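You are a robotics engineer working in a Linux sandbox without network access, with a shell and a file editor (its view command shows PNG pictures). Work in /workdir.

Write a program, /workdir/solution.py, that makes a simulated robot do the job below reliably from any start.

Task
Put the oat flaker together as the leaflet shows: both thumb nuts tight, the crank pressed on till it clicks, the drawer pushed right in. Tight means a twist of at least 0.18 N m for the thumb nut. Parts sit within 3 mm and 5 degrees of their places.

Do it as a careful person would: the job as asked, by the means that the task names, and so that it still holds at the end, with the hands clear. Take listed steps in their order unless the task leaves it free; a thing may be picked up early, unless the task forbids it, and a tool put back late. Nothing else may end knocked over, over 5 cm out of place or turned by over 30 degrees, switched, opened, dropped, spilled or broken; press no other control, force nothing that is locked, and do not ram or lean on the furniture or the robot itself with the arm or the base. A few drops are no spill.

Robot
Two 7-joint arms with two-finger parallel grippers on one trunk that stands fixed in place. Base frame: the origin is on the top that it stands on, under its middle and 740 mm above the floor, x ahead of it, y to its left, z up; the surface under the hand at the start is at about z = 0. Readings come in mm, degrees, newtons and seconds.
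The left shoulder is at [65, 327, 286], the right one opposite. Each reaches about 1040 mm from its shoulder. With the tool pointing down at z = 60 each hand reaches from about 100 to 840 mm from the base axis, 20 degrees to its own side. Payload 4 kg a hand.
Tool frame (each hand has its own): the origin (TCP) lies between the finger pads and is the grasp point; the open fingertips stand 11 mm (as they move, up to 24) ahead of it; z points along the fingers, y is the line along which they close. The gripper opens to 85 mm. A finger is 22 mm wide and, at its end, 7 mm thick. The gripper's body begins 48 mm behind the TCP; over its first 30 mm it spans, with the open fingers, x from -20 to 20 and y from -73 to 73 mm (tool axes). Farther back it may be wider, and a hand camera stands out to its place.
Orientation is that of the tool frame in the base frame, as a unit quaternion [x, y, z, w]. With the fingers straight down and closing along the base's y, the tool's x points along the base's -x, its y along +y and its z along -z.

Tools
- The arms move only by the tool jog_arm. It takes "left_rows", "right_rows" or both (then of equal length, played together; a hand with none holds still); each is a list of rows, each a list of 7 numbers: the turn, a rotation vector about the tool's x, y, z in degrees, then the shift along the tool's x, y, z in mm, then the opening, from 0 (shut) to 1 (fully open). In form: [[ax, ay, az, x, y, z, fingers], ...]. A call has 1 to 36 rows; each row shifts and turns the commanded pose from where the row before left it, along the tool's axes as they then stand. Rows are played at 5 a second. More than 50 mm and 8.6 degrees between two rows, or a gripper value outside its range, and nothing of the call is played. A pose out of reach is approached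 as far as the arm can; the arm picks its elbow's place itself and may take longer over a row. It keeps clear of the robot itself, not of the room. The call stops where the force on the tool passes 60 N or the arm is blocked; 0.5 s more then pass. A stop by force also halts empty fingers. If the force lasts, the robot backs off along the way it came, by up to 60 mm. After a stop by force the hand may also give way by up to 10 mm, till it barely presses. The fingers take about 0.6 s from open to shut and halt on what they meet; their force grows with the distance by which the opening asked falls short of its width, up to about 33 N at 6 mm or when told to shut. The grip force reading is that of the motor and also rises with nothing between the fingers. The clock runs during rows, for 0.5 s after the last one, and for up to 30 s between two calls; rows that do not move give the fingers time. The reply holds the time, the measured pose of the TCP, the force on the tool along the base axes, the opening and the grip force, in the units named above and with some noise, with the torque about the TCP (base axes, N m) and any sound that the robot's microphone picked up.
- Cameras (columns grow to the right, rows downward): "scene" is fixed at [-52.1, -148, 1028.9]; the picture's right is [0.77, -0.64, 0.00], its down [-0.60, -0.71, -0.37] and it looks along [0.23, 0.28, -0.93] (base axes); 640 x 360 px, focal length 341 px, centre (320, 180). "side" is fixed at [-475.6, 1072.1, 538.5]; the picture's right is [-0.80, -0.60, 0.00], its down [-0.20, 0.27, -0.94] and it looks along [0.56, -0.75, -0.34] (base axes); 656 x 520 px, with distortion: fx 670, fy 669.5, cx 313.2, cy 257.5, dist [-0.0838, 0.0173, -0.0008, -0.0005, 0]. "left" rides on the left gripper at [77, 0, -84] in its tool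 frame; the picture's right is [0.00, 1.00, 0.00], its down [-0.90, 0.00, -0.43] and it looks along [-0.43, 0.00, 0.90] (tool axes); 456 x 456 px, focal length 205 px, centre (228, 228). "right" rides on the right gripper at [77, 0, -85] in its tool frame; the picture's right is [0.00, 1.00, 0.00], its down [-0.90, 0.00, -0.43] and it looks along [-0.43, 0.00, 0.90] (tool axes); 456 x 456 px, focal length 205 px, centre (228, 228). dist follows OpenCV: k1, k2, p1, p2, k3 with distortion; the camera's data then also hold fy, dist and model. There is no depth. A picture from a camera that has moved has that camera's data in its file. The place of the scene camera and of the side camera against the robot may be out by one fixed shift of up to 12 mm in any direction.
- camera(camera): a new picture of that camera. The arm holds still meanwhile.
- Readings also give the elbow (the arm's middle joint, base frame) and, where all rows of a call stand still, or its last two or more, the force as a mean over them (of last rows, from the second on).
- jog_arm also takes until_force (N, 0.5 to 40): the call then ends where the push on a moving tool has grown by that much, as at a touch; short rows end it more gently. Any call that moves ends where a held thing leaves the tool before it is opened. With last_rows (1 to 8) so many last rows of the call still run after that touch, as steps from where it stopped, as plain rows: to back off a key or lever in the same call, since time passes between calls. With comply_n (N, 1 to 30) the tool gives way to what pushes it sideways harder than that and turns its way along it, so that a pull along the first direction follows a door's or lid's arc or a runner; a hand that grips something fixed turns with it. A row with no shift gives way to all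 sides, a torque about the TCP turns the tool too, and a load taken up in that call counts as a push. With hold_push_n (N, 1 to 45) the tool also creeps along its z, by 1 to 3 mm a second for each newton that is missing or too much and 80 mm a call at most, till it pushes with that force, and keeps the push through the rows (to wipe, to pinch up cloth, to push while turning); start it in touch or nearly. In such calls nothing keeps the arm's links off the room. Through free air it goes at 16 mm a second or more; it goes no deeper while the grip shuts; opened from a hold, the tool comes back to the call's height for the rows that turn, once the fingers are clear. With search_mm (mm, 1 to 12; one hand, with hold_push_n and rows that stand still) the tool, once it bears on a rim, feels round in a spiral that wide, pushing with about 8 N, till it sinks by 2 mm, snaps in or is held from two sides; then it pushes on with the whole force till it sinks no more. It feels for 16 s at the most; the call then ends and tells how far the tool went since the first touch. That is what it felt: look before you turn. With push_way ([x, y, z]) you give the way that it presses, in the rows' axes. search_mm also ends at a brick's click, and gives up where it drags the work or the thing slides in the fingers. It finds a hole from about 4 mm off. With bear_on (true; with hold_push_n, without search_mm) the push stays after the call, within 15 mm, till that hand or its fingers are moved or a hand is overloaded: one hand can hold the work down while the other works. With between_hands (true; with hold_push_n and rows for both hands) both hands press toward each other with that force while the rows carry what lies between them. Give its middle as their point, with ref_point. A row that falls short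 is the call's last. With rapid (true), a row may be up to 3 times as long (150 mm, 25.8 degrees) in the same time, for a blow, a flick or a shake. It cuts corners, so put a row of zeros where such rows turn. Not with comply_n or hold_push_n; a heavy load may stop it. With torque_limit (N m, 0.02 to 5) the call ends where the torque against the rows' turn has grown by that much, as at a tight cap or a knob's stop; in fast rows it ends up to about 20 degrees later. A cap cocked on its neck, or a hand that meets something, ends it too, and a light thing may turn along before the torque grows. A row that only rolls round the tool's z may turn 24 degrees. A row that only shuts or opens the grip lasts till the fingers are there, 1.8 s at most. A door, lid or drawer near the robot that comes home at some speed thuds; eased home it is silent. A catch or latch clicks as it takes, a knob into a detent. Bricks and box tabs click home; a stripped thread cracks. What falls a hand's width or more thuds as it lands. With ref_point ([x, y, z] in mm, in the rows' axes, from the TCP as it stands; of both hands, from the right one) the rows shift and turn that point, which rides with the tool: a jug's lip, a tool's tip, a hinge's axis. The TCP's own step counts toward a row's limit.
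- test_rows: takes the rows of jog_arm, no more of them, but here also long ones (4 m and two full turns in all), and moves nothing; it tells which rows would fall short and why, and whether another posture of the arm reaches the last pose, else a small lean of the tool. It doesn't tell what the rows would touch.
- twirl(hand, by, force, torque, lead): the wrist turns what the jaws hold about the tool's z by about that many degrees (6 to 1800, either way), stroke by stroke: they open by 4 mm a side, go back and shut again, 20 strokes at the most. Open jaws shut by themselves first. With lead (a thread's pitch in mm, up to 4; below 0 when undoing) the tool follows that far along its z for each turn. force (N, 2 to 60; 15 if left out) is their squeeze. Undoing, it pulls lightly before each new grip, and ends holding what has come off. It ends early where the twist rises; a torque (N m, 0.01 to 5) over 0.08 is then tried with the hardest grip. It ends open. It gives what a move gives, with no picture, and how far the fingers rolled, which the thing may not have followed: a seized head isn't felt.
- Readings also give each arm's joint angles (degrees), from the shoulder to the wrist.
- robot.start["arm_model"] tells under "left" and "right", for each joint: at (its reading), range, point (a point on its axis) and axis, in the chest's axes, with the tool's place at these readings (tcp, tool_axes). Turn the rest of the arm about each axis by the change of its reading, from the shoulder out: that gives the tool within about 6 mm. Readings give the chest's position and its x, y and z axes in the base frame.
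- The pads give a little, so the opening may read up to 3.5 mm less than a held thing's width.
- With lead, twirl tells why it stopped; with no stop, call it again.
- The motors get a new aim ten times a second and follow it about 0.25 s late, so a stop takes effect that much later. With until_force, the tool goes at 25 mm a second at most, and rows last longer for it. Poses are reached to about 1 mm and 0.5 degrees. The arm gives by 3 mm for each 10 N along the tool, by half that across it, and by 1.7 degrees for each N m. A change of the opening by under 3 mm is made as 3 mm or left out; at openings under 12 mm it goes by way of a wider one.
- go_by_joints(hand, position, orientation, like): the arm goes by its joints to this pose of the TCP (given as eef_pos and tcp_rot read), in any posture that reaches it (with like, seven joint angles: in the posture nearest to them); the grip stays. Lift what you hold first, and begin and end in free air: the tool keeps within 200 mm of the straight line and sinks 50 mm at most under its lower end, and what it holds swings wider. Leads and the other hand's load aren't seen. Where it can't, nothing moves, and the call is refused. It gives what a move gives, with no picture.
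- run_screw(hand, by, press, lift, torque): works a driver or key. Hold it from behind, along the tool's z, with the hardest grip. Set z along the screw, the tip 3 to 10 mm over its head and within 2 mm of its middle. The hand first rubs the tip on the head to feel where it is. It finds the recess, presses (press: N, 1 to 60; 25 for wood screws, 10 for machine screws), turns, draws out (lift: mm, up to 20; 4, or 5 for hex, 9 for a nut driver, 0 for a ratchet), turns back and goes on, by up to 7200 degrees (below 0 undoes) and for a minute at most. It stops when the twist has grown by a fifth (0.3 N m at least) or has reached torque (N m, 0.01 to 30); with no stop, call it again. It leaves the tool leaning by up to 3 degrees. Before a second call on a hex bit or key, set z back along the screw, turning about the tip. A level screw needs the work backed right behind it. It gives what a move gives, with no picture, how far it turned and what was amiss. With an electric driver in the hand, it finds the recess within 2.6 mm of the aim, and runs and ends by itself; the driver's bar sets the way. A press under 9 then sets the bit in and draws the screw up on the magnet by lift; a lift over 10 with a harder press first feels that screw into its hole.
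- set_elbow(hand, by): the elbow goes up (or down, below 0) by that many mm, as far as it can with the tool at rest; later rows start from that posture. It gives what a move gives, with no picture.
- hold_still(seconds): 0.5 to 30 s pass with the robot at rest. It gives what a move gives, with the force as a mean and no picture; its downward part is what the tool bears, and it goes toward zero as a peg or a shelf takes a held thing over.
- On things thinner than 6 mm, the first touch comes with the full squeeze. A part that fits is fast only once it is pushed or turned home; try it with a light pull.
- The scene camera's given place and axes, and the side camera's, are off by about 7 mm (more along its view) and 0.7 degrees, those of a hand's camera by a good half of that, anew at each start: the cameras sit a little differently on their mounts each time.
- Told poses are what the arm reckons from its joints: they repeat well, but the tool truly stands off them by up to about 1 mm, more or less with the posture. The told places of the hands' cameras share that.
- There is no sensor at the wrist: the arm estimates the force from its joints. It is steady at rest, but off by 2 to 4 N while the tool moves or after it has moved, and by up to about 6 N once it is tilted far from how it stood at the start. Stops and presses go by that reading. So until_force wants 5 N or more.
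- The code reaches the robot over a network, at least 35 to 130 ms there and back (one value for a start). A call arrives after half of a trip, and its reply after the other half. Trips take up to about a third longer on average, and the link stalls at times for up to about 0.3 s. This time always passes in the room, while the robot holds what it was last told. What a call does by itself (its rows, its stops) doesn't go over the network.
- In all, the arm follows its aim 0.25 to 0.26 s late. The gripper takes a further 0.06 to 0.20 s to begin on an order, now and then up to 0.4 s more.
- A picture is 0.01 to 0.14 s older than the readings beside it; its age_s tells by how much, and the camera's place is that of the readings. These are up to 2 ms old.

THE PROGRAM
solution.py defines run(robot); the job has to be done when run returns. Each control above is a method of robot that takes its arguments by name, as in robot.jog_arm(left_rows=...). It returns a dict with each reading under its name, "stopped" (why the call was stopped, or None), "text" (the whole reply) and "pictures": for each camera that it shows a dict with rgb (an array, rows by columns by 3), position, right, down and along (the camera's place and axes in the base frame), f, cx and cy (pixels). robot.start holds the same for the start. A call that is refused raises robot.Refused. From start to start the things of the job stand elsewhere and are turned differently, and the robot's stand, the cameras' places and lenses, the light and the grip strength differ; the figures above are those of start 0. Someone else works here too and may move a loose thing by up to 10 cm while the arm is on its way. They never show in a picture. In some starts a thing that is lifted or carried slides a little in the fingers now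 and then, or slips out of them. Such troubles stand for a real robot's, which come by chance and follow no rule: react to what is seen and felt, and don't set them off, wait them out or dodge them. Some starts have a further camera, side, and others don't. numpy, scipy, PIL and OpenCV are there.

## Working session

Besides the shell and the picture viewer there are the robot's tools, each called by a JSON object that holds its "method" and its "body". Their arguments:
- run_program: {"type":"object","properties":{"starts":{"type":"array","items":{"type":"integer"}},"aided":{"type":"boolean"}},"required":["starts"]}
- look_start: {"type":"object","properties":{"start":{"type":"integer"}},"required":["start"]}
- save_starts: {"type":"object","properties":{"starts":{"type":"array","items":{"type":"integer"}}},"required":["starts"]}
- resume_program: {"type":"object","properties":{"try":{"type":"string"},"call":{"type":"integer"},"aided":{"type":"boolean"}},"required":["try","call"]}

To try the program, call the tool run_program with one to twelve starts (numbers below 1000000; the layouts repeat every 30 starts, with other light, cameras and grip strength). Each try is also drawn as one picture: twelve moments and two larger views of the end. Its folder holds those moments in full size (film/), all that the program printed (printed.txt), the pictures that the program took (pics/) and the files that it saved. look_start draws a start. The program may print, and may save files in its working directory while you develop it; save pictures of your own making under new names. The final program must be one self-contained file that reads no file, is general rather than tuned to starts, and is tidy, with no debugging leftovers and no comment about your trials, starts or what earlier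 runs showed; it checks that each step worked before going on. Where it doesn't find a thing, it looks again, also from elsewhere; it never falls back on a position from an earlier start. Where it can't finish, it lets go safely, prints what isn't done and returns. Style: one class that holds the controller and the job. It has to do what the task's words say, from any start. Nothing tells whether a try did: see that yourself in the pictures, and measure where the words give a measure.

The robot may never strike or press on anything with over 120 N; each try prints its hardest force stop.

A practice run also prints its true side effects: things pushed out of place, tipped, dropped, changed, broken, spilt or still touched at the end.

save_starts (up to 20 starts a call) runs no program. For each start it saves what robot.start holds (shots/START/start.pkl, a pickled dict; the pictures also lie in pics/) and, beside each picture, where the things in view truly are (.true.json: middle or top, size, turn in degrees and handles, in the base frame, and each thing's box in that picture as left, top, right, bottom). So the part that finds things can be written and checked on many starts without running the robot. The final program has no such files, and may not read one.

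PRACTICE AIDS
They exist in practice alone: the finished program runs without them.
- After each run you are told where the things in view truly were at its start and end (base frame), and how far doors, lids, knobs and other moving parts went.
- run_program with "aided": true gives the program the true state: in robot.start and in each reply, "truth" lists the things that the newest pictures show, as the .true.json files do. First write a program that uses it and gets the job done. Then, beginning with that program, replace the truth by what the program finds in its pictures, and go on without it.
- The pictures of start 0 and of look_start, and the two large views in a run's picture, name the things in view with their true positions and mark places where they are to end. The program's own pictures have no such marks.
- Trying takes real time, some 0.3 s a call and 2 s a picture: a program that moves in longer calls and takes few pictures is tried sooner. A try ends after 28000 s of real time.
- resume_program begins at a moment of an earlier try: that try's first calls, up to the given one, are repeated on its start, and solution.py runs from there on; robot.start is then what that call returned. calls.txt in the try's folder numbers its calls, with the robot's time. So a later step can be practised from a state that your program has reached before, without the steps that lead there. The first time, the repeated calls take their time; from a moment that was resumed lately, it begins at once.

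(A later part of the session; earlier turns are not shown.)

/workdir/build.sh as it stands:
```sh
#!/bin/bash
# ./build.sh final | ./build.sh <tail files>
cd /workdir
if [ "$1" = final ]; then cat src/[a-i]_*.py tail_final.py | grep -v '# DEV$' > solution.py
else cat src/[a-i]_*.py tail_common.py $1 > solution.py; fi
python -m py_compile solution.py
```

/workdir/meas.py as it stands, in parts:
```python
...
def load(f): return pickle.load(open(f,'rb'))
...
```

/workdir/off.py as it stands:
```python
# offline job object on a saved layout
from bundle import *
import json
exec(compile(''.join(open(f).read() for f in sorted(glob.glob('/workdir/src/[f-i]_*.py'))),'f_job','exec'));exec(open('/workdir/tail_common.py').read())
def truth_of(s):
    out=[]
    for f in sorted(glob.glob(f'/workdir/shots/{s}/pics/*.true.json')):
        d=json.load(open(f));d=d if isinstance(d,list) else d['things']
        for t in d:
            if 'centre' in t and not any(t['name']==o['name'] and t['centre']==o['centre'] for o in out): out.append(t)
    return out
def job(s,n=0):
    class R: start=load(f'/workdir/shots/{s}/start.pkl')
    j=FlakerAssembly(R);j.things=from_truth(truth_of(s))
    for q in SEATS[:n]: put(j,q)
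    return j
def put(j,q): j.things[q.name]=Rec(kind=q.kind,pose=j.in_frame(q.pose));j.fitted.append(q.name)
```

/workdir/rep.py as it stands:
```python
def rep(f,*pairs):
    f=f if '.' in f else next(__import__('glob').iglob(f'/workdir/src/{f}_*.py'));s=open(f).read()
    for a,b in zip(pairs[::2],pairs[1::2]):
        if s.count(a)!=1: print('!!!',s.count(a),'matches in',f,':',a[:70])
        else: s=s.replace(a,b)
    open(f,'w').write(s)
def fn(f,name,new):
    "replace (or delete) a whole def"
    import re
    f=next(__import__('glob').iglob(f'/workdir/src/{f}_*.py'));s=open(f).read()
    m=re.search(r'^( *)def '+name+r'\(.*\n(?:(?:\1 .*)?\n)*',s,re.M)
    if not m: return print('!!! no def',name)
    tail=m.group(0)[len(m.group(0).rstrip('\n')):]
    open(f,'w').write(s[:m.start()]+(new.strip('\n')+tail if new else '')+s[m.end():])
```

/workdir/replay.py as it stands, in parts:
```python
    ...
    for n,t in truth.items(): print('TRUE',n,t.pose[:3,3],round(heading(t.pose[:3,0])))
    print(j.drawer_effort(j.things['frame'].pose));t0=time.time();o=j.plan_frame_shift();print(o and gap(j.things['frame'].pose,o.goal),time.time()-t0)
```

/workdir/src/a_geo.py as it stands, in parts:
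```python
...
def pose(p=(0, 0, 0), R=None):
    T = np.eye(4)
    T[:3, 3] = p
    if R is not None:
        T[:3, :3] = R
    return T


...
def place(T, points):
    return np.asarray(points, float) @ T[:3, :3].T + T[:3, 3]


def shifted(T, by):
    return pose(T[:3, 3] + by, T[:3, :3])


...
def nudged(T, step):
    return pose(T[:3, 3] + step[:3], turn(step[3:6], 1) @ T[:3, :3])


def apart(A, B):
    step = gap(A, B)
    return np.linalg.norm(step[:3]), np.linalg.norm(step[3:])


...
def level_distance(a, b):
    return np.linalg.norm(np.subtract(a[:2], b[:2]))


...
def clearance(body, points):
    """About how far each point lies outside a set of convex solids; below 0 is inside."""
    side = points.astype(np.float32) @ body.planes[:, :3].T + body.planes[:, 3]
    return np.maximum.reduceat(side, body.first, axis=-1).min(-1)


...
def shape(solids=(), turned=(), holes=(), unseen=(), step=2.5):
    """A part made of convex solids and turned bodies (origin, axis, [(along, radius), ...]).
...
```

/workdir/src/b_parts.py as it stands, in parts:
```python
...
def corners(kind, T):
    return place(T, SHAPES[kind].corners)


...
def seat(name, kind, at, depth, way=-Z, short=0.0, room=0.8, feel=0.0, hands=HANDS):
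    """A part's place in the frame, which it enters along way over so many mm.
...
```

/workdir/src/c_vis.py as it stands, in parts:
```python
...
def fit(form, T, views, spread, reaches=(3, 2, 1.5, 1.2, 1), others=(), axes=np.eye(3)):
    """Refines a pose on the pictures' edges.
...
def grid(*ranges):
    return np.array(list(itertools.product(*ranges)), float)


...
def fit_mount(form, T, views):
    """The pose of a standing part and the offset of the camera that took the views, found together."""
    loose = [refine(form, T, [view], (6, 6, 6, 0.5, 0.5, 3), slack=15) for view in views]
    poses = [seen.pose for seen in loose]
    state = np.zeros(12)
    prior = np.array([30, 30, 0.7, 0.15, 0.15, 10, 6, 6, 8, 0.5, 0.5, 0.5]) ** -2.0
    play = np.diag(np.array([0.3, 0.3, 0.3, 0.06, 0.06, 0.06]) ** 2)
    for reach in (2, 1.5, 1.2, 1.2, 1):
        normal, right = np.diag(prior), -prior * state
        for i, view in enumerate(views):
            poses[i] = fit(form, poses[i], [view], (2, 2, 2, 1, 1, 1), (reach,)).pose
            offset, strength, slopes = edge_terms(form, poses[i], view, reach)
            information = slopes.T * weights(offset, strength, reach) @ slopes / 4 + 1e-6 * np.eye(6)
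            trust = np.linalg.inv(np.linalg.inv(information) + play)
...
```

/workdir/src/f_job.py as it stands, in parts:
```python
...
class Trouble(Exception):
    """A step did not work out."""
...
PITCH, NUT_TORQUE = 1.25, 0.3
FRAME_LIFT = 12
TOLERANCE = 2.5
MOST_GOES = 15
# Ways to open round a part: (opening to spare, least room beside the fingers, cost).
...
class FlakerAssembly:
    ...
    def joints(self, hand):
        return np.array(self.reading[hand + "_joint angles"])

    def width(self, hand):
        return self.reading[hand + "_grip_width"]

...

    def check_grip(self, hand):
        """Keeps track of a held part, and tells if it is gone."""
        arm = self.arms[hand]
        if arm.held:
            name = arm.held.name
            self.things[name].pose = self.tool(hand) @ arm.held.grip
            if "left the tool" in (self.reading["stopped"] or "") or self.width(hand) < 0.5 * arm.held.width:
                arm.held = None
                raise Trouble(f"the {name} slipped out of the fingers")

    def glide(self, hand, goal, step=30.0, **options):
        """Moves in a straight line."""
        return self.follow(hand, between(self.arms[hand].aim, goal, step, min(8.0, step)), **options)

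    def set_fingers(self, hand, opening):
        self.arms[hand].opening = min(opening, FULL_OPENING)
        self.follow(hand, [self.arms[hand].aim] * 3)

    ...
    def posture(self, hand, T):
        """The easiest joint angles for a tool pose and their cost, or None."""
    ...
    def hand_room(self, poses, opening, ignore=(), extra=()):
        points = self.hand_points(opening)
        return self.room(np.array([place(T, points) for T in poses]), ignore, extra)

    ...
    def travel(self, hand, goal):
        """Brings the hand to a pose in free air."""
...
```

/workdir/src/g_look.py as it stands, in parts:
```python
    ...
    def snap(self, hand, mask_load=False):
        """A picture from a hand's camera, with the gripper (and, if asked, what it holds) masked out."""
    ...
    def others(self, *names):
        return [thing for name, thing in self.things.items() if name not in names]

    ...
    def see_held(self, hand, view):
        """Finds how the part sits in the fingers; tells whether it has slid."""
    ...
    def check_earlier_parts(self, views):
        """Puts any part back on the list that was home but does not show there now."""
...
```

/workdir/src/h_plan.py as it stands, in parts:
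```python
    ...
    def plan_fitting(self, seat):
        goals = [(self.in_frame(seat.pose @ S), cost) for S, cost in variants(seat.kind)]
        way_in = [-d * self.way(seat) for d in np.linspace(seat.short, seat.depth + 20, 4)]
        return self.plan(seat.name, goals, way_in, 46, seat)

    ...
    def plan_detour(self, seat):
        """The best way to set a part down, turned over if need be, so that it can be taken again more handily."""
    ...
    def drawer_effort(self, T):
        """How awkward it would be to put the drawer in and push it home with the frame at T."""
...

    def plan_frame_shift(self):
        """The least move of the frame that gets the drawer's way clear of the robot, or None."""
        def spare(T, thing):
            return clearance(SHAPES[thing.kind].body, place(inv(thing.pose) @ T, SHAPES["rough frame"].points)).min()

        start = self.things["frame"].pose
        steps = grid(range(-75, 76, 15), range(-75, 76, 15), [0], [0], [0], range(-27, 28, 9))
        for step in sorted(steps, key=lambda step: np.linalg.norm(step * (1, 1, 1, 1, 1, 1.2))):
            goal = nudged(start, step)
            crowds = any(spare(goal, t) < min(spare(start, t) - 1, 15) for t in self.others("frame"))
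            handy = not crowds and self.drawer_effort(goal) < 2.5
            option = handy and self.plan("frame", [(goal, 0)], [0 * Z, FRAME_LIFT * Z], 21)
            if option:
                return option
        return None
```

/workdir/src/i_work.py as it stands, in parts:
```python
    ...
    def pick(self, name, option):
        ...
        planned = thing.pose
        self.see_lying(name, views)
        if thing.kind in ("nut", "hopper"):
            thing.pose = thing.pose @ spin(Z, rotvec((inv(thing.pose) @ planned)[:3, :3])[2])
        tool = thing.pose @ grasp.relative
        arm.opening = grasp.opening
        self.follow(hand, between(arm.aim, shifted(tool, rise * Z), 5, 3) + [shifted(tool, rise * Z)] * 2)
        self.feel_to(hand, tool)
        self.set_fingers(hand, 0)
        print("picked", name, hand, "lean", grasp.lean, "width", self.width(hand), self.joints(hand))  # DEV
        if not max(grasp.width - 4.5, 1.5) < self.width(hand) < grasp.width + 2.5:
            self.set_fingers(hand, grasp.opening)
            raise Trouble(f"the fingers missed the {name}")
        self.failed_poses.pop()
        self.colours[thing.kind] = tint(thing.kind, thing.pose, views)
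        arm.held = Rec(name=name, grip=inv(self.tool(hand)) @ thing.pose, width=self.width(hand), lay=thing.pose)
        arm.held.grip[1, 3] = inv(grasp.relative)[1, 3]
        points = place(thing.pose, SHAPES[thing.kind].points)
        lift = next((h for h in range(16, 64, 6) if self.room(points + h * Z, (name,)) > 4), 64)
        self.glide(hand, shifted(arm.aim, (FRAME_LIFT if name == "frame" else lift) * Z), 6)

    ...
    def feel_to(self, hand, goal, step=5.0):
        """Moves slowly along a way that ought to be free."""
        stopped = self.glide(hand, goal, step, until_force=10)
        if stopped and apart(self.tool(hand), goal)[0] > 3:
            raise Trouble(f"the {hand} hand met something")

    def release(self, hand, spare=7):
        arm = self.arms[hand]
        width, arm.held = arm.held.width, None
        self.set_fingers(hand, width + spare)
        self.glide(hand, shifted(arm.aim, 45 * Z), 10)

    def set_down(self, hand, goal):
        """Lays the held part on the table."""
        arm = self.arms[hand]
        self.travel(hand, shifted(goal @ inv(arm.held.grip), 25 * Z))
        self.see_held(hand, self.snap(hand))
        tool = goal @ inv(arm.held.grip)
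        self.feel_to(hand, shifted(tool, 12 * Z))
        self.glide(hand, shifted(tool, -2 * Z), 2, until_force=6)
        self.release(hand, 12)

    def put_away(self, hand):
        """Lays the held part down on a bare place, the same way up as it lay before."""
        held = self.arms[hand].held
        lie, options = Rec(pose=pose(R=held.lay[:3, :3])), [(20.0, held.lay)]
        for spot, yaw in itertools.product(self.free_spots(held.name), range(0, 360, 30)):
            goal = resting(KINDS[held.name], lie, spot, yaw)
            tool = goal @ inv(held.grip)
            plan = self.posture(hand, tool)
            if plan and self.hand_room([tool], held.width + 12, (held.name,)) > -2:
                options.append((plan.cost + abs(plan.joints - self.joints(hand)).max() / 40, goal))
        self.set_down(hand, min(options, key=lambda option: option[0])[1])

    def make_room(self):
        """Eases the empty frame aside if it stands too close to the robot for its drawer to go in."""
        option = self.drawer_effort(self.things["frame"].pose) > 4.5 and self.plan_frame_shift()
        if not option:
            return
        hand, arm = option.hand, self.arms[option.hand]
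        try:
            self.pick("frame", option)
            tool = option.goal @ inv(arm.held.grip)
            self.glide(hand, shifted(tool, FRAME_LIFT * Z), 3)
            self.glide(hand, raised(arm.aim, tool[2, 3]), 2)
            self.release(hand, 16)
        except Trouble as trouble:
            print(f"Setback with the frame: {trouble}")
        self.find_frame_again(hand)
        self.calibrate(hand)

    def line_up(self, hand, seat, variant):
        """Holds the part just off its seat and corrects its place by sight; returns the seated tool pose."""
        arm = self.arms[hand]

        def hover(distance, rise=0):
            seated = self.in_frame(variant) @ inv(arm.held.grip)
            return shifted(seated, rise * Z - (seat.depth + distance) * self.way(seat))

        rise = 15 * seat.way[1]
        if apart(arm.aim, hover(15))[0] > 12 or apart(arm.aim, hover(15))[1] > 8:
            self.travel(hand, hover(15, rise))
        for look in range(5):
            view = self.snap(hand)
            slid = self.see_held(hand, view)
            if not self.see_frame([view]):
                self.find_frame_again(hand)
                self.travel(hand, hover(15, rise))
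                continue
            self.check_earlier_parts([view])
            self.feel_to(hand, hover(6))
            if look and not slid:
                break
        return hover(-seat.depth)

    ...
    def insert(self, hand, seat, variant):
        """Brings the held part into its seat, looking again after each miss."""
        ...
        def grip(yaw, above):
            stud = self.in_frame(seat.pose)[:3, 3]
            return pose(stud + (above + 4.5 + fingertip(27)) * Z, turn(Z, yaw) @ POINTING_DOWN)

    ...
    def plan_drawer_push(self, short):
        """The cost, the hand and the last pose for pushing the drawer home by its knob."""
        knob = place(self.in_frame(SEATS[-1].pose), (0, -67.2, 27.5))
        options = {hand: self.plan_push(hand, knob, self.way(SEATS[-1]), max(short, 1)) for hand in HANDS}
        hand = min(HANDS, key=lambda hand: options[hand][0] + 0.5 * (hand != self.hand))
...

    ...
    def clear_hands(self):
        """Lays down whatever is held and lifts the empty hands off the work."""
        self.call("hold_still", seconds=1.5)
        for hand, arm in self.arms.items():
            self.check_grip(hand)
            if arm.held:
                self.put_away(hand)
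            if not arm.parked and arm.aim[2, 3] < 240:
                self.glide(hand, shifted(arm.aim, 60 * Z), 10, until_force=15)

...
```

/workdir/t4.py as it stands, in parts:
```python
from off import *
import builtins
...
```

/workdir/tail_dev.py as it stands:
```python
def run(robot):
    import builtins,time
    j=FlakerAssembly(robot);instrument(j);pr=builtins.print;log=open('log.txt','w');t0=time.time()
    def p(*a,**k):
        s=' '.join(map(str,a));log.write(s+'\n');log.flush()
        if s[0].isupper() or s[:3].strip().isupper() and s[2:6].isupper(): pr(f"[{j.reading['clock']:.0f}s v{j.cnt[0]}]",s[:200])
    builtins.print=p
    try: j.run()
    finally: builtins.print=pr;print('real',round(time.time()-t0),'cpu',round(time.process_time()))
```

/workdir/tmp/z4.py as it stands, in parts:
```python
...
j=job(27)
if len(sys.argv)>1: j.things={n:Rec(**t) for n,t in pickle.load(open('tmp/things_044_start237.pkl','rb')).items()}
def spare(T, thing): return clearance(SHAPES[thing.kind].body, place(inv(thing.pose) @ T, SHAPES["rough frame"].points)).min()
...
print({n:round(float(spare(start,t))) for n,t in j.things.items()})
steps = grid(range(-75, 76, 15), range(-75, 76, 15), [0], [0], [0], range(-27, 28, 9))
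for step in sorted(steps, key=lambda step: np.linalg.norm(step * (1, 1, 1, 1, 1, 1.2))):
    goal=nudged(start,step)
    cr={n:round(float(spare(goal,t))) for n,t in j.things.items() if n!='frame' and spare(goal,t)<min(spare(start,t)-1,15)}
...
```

```bash
cd /workdir && sed -n 186,201p src/c_vis.py; cat > tmp/z6.py <<'EOF'
import sys,re;sys.path.insert(0,'/workdir')
from off import *
pads=shape([box((-11,11),(s*42.6,s*49.6),(-26,11)) for s in(-1,1)],step=1.5)
rows=[]
for run in sorted(glob.glob('runs/039*')+glob.glob('runs/041*')):
    L=[l for l in open(run+'/log.txt') if ' camera ' in l][:2]
    zs={l.split()[0]:float(re.findall(r'\[(.*?)\]',l)[1].split()[2]) for l in L}
    M=load(run+'/v032.pkl')['mounts'];V={'left':[],'right':[]}
    for i in range(1,32):
        d=load(f'{run}/v{i:03d}.pkl');v=Rec(**d['view']);v.field=None;v.free=np.ones_like(v.free);v.pose=inv(v.tool)@v.told@M[d['hand']];V[d['hand']].append(v)
    for h in V:
        f=max((fit(pads,pose((0,0,z)),V[h],(2,2,2,.01,.01,.01)) for z in(-2,0,2)),key=lambda f:f.score)
        rows.append([zs[h],*f.pose[:3,3],f.score]);print(run[5:],h,np.array(rows[-1]),flush=True)
R=np.array(rows);print(R.mean(0),R.std(0),np.polyfit(R[:,0],R[:,3],1),np.corrcoef(R[:,0],R[:,3])[0,1])
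EOF
timeout 570 python tmp/z6.py
```

```text
                camera = view.told @ nudged(np.eye(4), s[6:])
                return gap(nudged(T, s[:6]), camera @ inv(view.pose) @ poses[i])

            error = miss(state)
            slope = np.array([miss(state + 0.01 * d) - error for d in np.eye(12)]).T / 0.01
            if reach < 2:
                trust = trust / (1 + error @ trust @ error / 12)
            normal += slope.T @ trust @ slope
            right -= slope.T @ trust @ error
        state += np.linalg.solve(normal, right)
    T, mount = nudged(T, state[:6]), nudged(np.eye(4), state[6:])
    for view in views:
        view.pose = view.told @ mount
    return T, mount, fit(form, T, views, [0.01] * 6, (1.2,)).score


039_start100 left [-0.01  0.17  0.18  0.02  0.49]
039_start100 right [-0.12  0.5   0.24 -0.99  0.41]
039_start101 left [-0.67  0.21 -0.   -0.1   0.47]
039_start101 right [-0.24 -0.04  0.23  0.05  0.49]
039_start103 left [ 0.06 -0.11 -0.05 -0.23  0.49]
039_start103 right [ 0.01 -0.18 -0.17 -0.27  0.55]
039_start109 left [-1.27 -0.05  0.36  0.74  0.51]
039_start109 right [-0.81  0.07  0.22 -0.03  0.52]
039_start110 left [-0.59  0.03 -0.07  0.01  0.51]
039_start110 right [-0.38  0.17  0.1  -0.24  0.45]
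039_start112 left [-1.79  0.17  0.04  1.07  0.5 ]
039_start112 right [-0.77 -0.17  0.22  0.33  0.53]
039_start113 left [-1.47  0.33  0.08  0.64  0.45]
039_start113 right [-1.13  0.18  0.    0.4   0.49]
039_start114 left [-0.95  0.13  0.05  0.3   0.53]
039_start114 right [-0.85  0.21  0.37 -0.28  0.42]
039_start118 left [-1.17 -0.28  0.17  0.44  0.52]
039_start118 right [-0.75 -0.01  0.14  0.08  0.5 ]
039_start89 left [-0.21  0.1   0.26 -0.31  0.51]
039_start89 right [-0.    0.27  0.24 -0.33  0.51]
041_start220 left [-0.76 -0.11  0.17  0.41  0.57]
041_start220 right [-0.59  0.05  0.17  0.1   0.52]
041_start221 left [-0.61  0.1   0.3   0.27  0.52]
041_start221 right [-0.73 -0.2  -0.06 -0.1   0.52]
041_start222 left [-0.82 -0.14 -0.05 -0.03  0.54]
041_start222 right [-0.38  0.29  0.19 -0.25  0.48]
041_start223 left [ 0.53 -0.03 -0.32 -1.13  0.45]
041_start223 right [ 0.22  0.24 -0.31 -0.85  0.47]
041_start224 left [-1.15 -0.01  0.18  0.08  0.5 ]
041_start224 right [-1.12 -0.09  0.03 -0.38  0.59]
041_start225 left [-0.77  0.07  0.03  0.26  0.51]
041_start225 right [-0.51 -0.16 -0.03  0.34  0.58]
041_start226 left [ 0.61 -0.01  0.29 -1.18  0.46]
041_start226 right [ 0.4  -0.12 -0.05 -0.95  0.56]
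041_start227 left [ 1.13 -0.09  0.15 -1.75  0.54]
041_start227 right [ 0.43  0.17 -0.12 -1.16  0.47]
041_start228 left [ 0.29 -0.03  0.18 -0.97  0.46]
041_start228 right [ 0.01  0.42 -0.03 -0.45  0.45]
041_start229 left [-2.26  0.36  0.11  1.7   0.57]
041_start229 right [-1.51  0.39  0.2   0.22  0.46]
[-0.52  0.07  0.09 -0.11  0.5 ] [0.69 0.19 0.16 0.65 0.04] [-0.85 -0.55] -0.9016438015664845
```

```bash
cd /workdir && cp -r src tmp/src_v2 && cat > tmp/p1.py <<'EOF'
import sys;sys.path.insert(0,'/workdir')
from rep import *
rep('c','prior = np.array([30, 30, 0.7, 0.15','prior = np.array([30, 30, 0.15, 0.15')
fn('f','check_grip','''
    def check_grip(self, hand):
        """Keeps track of a held part; if it is gone, opens the fingers so that they do not snag it."""
        arm = self.arms[hand]
        held = arm.held
        if held:
            self.things[held.name].pose = self.tool(hand) @ held.grip
            if "left the tool" in (self.reading["stopped"] or "") or self.width(hand) < (held.width + arm.opening) / 2:
                print("  slip", self.reading["stopped"], self.width(hand), self.tool(hand)[:3, 3])  # DEV
                arm.held = None
                self.set_fingers(hand, held.width + 8)
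                raise Trouble(f"the {held.name} slipped out of the fingers")
''')
rep('f','FRAME_LIFT = 12\n','FRAME_LIFT = 12\nFIRM_GRIP = 12  # by so much the opening asked falls short of a held part\'s width\n')
rep('i','''        self.set_fingers(hand, 0)
        print("picked", name, hand, "lean", grasp.lean, "width", self.width(hand), self.joints(hand))  # DEV
''','''        self.set_fingers(hand, max(grasp.width - FIRM_GRIP, 0))
        print("picked", name, hand, "lean", grasp.lean, "width", self.width(hand), self.reading[hand + "_grasp_force"], self.joints(hand))  # DEV
''',
'''        arm.held = Rec(name=name, grip=inv(self.tool(hand)) @ thing.pose, width=self.width(hand), lay=thing.pose)
        arm.held.grip[1, 3] = inv(grasp.relative)[1, 3]
''','''        grip = inv(self.tool(hand)) @ thing.pose
        grip[1, 3] = inv(grasp.relative)[1, 3]
        arm.held = Rec(name=name, grip=grip, first_grip=grip, width=self.width(hand), lay=thing.pose)
''',
'''            self.check_earlier_parts([view])
            self.feel_to(hand, hover(6))
''','''            self.check_earlier_parts([view])
            self.feel_to(hand, hover(6))
''',
'''            slid = self.see_held(hand, view)
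''','''            slid = self.see_held(hand, view)
            if apart(arm.held.first_grip, arm.held.grip)[1] > 20:
                raise Trouble(f"the {seat.name} has turned too far in the fingers")
''',
'''            tool = goal @ inv(held.grip)
            plan = self.posture(hand, tool)
''','''            tool = self.laying(hand, goal)
            plan = self.posture(hand, tool)
''')
fn('i','set_down','''
    def laying(self, hand, goal):
        """The tool pose that brings the held part down at a goal, making up for its slide if there is room to."""
        held = self.arms[hand].held
        tool = goal @ inv(held.grip)
        if self.hand_room([tool], held.width, (held.name,)) < -2:
            tool = goal @ inv(held.first_grip)
        wanted, lowest = (corners(KINDS[held.name], T)[:, 2].min() for T in (goal, tool @ held.grip))
        return shifted(tool, (wanted - lowest) * Z)

    def set_down(self, hand, goal):
        """Lays the held part on the table."""
        self.travel(hand, shifted(self.laying(hand, goal), 25 * Z))
        self.see_held(hand, self.snap(hand))
        tool = self.laying(hand, goal)
        self.feel_to(hand, shifted(tool, 12 * Z))
        self.glide(hand, shifted(tool, -2 * Z), 2, until_force=6)
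        self.release(hand, 12)
''')
fn('h','plan_frame_shift','''
    def plan_frame_shift(self):
        """A small move of the frame that gets the drawer's way clear of the robot and crowds nothing, or None."""
        def spare(T):
            points = SHAPES["rough frame"].points
            return np.array([clearance(SHAPES[thing.kind].body, place(inv(thing.pose) @ T, points)).min()
                             for thing in self.others("frame")])

        def size(step):
            return np.linalg.norm(step * (1, 1, 1, 1, 1, 1.2)) / 8

        start, best = self.things["frame"].pose, Rec(cost=np.inf)
        wanted = np.minimum(spare(start) - 1, 15)
        for step in sorted(grid(range(-75, 76, 15), range(-75, 76, 15), [0], [0], [0], range(-27, 28, 9)), key=size):
            goal = nudged(start, step)
            crowding = np.max(wanted - spare(goal), initial=0)
            cost = size(step) + crowding / 3
            if crowding < 9 and cost < best.cost:
                cost += 1.5 * max(self.drawer_effort(goal) - 2, 0)
                option = cost < best.cost and self.plan("frame", [(goal, cost)], [0 * Z, FRAME_LIFT * Z], 21)
                best = option if option and option.cost < best.cost else best
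        return best if np.isfinite(best.cost) else None
''')
EOF
cat > tmp/z7.py <<'EOF'
import sys;sys.path.insert(0,'/workdir')
from off import *
rng=np.random.default_rng(0)
for s in (1,20,22,23,27):
  for k in range(4):
    j=job(s)
    if k:
        for t in j.things.values(): t.pose=nudged(t.pose,rng.normal(size=6)*(1.5,1.5,.3,0,0,.5))
    if s==27 and k==3: j.things={n:Rec(**t) for n,t in pickle.load(open('tmp/things_044_start237.pkl','rb')).items()}
    F=j.things['frame'].pose;t0=time.time();e=j.drawer_effort(F);o=j.plan_frame_shift();dt=time.time()-t0
    if o:
        j.things['frame'].pose=o.goal;e2=j.drawer_effort(o.goal)
        for q in SEATS[:8]: put(j,q)
        c=j.plan_fitting(SEATS[8])
    print(s,k,round(e,1),o and (gap(F,o.goal)[[0,1,5]],round(level_distance(place(o.goal,(0,-20,0)),place(F,(0,-20,0)))),round(float(e2),1),c and round(float(c.cost),1)),round(dt),flush=True)
EOF
timeout 280 python tmp/z7.py; python tmp/p1.py; timeout 280 python tmp/z7.py
```

```text
1 0 4.1 (array([ 0.,  0., -9.]), 3, 0.9, 2.4) 1
1 1 4.2 (array([ 0.,  0., -9.]), 3, 1.0, 2.4) 1
1 2 inf (array([ 0.,  0., -9.]), 3, 1.2, 2.4) 0
1 3 3.3 (array([ 0.,  0., -9.]), 3, 0.9, 2.4) 1
20 0 inf (array([ 0.,  0., 18.]), 6, 1.1, 3.1) 1
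20 1 inf (array([ 0.,  0., 18.]), 6, 0.9, 3.1) 1
20 2 inf (array([ 0.,  0., 18.]), 6, 0.9, 3.1) 1
20 3 inf (array([ 0.,  0., 18.]), 6, 2.0, 3.1) 1
22 0 inf (array([15.,  0., -9.]), 15, 2.4, 3.1) 1
22 1 inf (array([15.,  0.,  9.]), 16, 1.7, 4.4) 1
22 2 inf (array([15.,  0., -9.]), 15, 2.3, 3.1) 1
22 3 inf (array([15.,  0., -9.]), 15, 2.2, 3.1) 1
23 0 3.0 (array([  0., -15.,  -9.]), 12, 1.6, 3.0) 1
23 1 3.0 (array([  0., -15.,  -9.]), 12, 1.5, 3.3) 1
23 2 3.5 (array([ 0.,  0., -9.]), 3, 1.0, 3.0) 1
23 3 3.1 (array([  0., -15.,  -9.]), 12, 1.2, 3.1) 1
27 0 inf (array([ 30., -30.,  27.]), 49, 2.4, 2.4) 3
27 1 inf (array([ 30., -30.,  27.]), 49, 1.9, 2.3) 3
27 2 inf (array([ 45., -30.,  27.]), 59, 1.8, 2.4) 4
27 3 inf None 5
1 0 4.1 (array([ 0.,  0., -9.]), 3, 0.9, 2.4) 2
1 1 4.2 (array([ 0.,  0., -9.]), 3, 1.0, 2.4) 2
1 2 inf (array([ 0.,  0., -9.]), 3, 1.2, 2.4) 1
1 3 3.3 (array([ 0.,  0., -9.]), 3, 0.9, 2.4) 2
20 0 inf (array([ 0.,  0., 18.]), 6, 1.1, 3.1) 2
20 1 inf (array([ 0.,  0., 18.]), 6, 0.9, 3.1) 3
20 2 inf (array([ 0.,  0., 18.]), 6, 0.9, 3.1) 3
20 3 inf (array([ 0.,  0., 18.]), 6, 2.0, 3.1) 2
22 0 inf (array([15.,  0.,  9.]), 16, 1.5, 4.4) 2
22 1 inf (array([15.,  0.,  9.]), 16, 1.7, 4.4) 2
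22 2 inf (array([15.,  0.,  9.]), 16, 1.3, 4.3) 2
22 3 inf (array([15.,  0.,  9.]), 16, 1.3, 4.3) 2
23 0 3.0 (array([0., 0., 0.]), 0, 3.0, 2.7) 2
23 1 3.0 (array([0., 0., 0.]), 0, 3.0, 2.8) 2
23 2 3.5 (array([ 0.,  0., -9.]), 3, 1.0, 3.0) 2
23 3 3.1 (array([0., 0., 0.]), 0, 3.1, 2.8) 2
27 0 inf (array([ 30., -30.,  27.]), 49, 2.4, 2.4) 6
27 1 inf (array([ 30., -30.,  27.]), 49, 1.9, 2.3) 5
27 2 inf (array([ 45., -30.,  27.]), 59, 1.8, 2.4) 7
27 3 inf (array([ 30., -30.,  27.]), 49, 2.6, 2.4) 6
```

```bash
cd /workdir && cat > tmp/z8.py <<'EOF'
import sys;sys.path.insert(0,'/workdir')
from off import *
for s in range(30):
    j=job(s);F=j.things['frame'].pose
    E=lambda F:np.array([j.drawer_effort(shifted(F,by)) for by in grid((-5,5),(-5,5),[0])])
    e=E(F)
    if e.max()>2.2:
        o=j.plan_frame_shift();print(s,e,gap(F,o.goal)[[0,1,5]],E(o.goal),flush=True)
EOF
timeout 500 python tmp/z8.py
```

```text
1 [ inf  inf 3.54 2.06] [ 0.  0. -9.] [1.65 0.97 0.89 0.82]
20 [inf inf inf inf] [ 0.  0. 18.] [0.94 2.71 0.81 1.29]
22 [inf inf inf inf] [15.  0.  9.] [2.61 2.61 1.32 1.33]
23 [ inf 2.95 2.99 3.43] [0. 0. 0.] [ inf 2.95 2.99 3.43]
27 [inf inf inf inf] [ 30. -30.  27.] [2.04  inf 1.89 2.83]
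```

```bash
cd /workdir && cat > tmp/z9.py <<'EOF'
import sys;sys.path.insert(0,'/workdir')
from off import *
j=job(27);F=j.things['frame'].pose
print('     ',np.arange(15,56,5))
for y in range(-10,-46,-5):
    print(y,np.array([j.drawer_effort(nudged(F,np.array([x,y,0,0,0,27.]))) for x in range(15,56,5)]).round(1),[round(level_distance(place(nudged(F,np.array([x,y,0,0,0,27.])),(0,-20,0)),place(F,(0,-20,0)))) for x in range(15,56,5)])
for st in ((25,-25),(20,-20),(25,-20),(15,-15)):
    j=job(27);j.things['frame'].pose=nudged(F,np.array([*st,0,0,0,27.]))
    for q in SEATS[:9]: put(j,q)
    q=SEATS[9];o=j.plan_fitting(q);d=j.plan_detour(q);print(st,o and o.cost,d and d.cost,j.plan_drawer_push(52)[:2])
EOF
timeout 500 python tmp/z9.py
```

```text
      [15 20 25 30 35 40 45 50 55]
-10 [inf inf inf inf inf inf inf 3.6 2.6] [24, 27, 31, 35, 39, 43, 48, 53, 57]
-15 [inf inf inf inf inf inf 3.4 2.5 1.7] [28, 31, 34, 38, 42, 46, 50, 55, 59]
-20 [inf inf inf inf 4.1 3.2 2.3 1.7 1.7] [32, 35, 38, 41, 45, 49, 53, 57, 61]
-25 [inf inf inf 3.6 2.8 2.1 1.8 1.8 1.7] [37, 39, 42, 45, 48, 52, 56, 60, 64]
-30 [inf 3.9 3.1 2.4 1.9 1.8 1.8 1.8 1.8] [42, 44, 46, 49, 52, 55, 59, 63, 67]
-35 [3.2 2.5 2.  2.  1.9 1.9 1.8 1.8 1.8] [46, 48, 50, 53, 56, 59, 62, 66, 70]
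-40 [2.3 2.3 2.2 2.  1.9 1.9 1.8 1.8 1.8] [51, 53, 55, 57, 60, 63, 66, 69, 73]
-45 [2.3 2.3 2.1 1.8 1.7 1.5 1.5 1.4 1.4] [56, 57, 59, 62, 64, 67, 70, 73, 77]
(25, -25) None None (np.float64(1.9602807588617455), 'right')
(20, -20) None None (np.float64(2.038862013936793), 'right')
(25, -20) None None (np.float64(1.933900839549814), 'right')
(15, -15) None None (np.float64(2.09589897137656), 'right')
```

```bash
cd /workdir && cat > tmp/p2.py <<'EOF'
import sys;sys.path.insert(0,'/workdir')
from rep import *
rep('i','''        option = self.drawer_effort(self.things["frame"].pose) > 4.5 and self.plan_frame_shift()
''','''        jostled = [shifted(self.things["frame"].pose, by) for by in grid((-3, 3), (-3, 3), [0])]
        option = max(map(self.drawer_effort, jostled)) > 4.5 and self.plan_frame_shift()
''')
rep('h','''        for step in sorted(grid(range(-75, 76, 15), range(-75, 76, 15), [0], [0], [0], range(-27, 28, 9)), key=size):
''','''        steps = grid(range(-75, 76, 15), range(-75, 76, 15), [0], [0], [0], range(-27, 28, 9))
        for step in sorted(filter(size, steps), key=size):
''')
EOF
python tmp/p2.py; sed -i 's/if j.drawer_effort(j.things\[.frame.\].pose)>4.5:/if max(j.drawer_effort(shifted(j.things["frame"].pose,by)) for by in grid((-3,3),(-3,3),[0]))>4.5:/' t4.py; timeout 500 python t4.py 1 20 22 23 27; ./build.sh tail_dev.py; cat tmp/nonuts.py
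```

```text
1 SHIFT [ 0.  0. -9.] cover:l9.3/-45 drawer:[r6.0/-36@369,-185]r0.3/0 0.4 NO 0.9 12s
20 SHIFT [ 0.  0. 18.] 2.7 2.3 1.0 6s
22 SHIFT [15.  0.  9.] cover:r4.9/-20 drawer:[l6.5/-30@505,-249]r0.4/0 3.6 1.3 NO 8s
23 SHIFT [ 0.  0. -9.] cover:r4.8/-20 drawer:[r4.1/-30@389,-145]r0.3/0 0.8 NO 1.0 8s
27 SHIFT [ 30. -30.  27.] drawer:[l2.3/10@405,-49]r0.2/0 0.8 5.7 1.9 11s
SEATS=[s for s in SEATS if s.kind!='nut']
```

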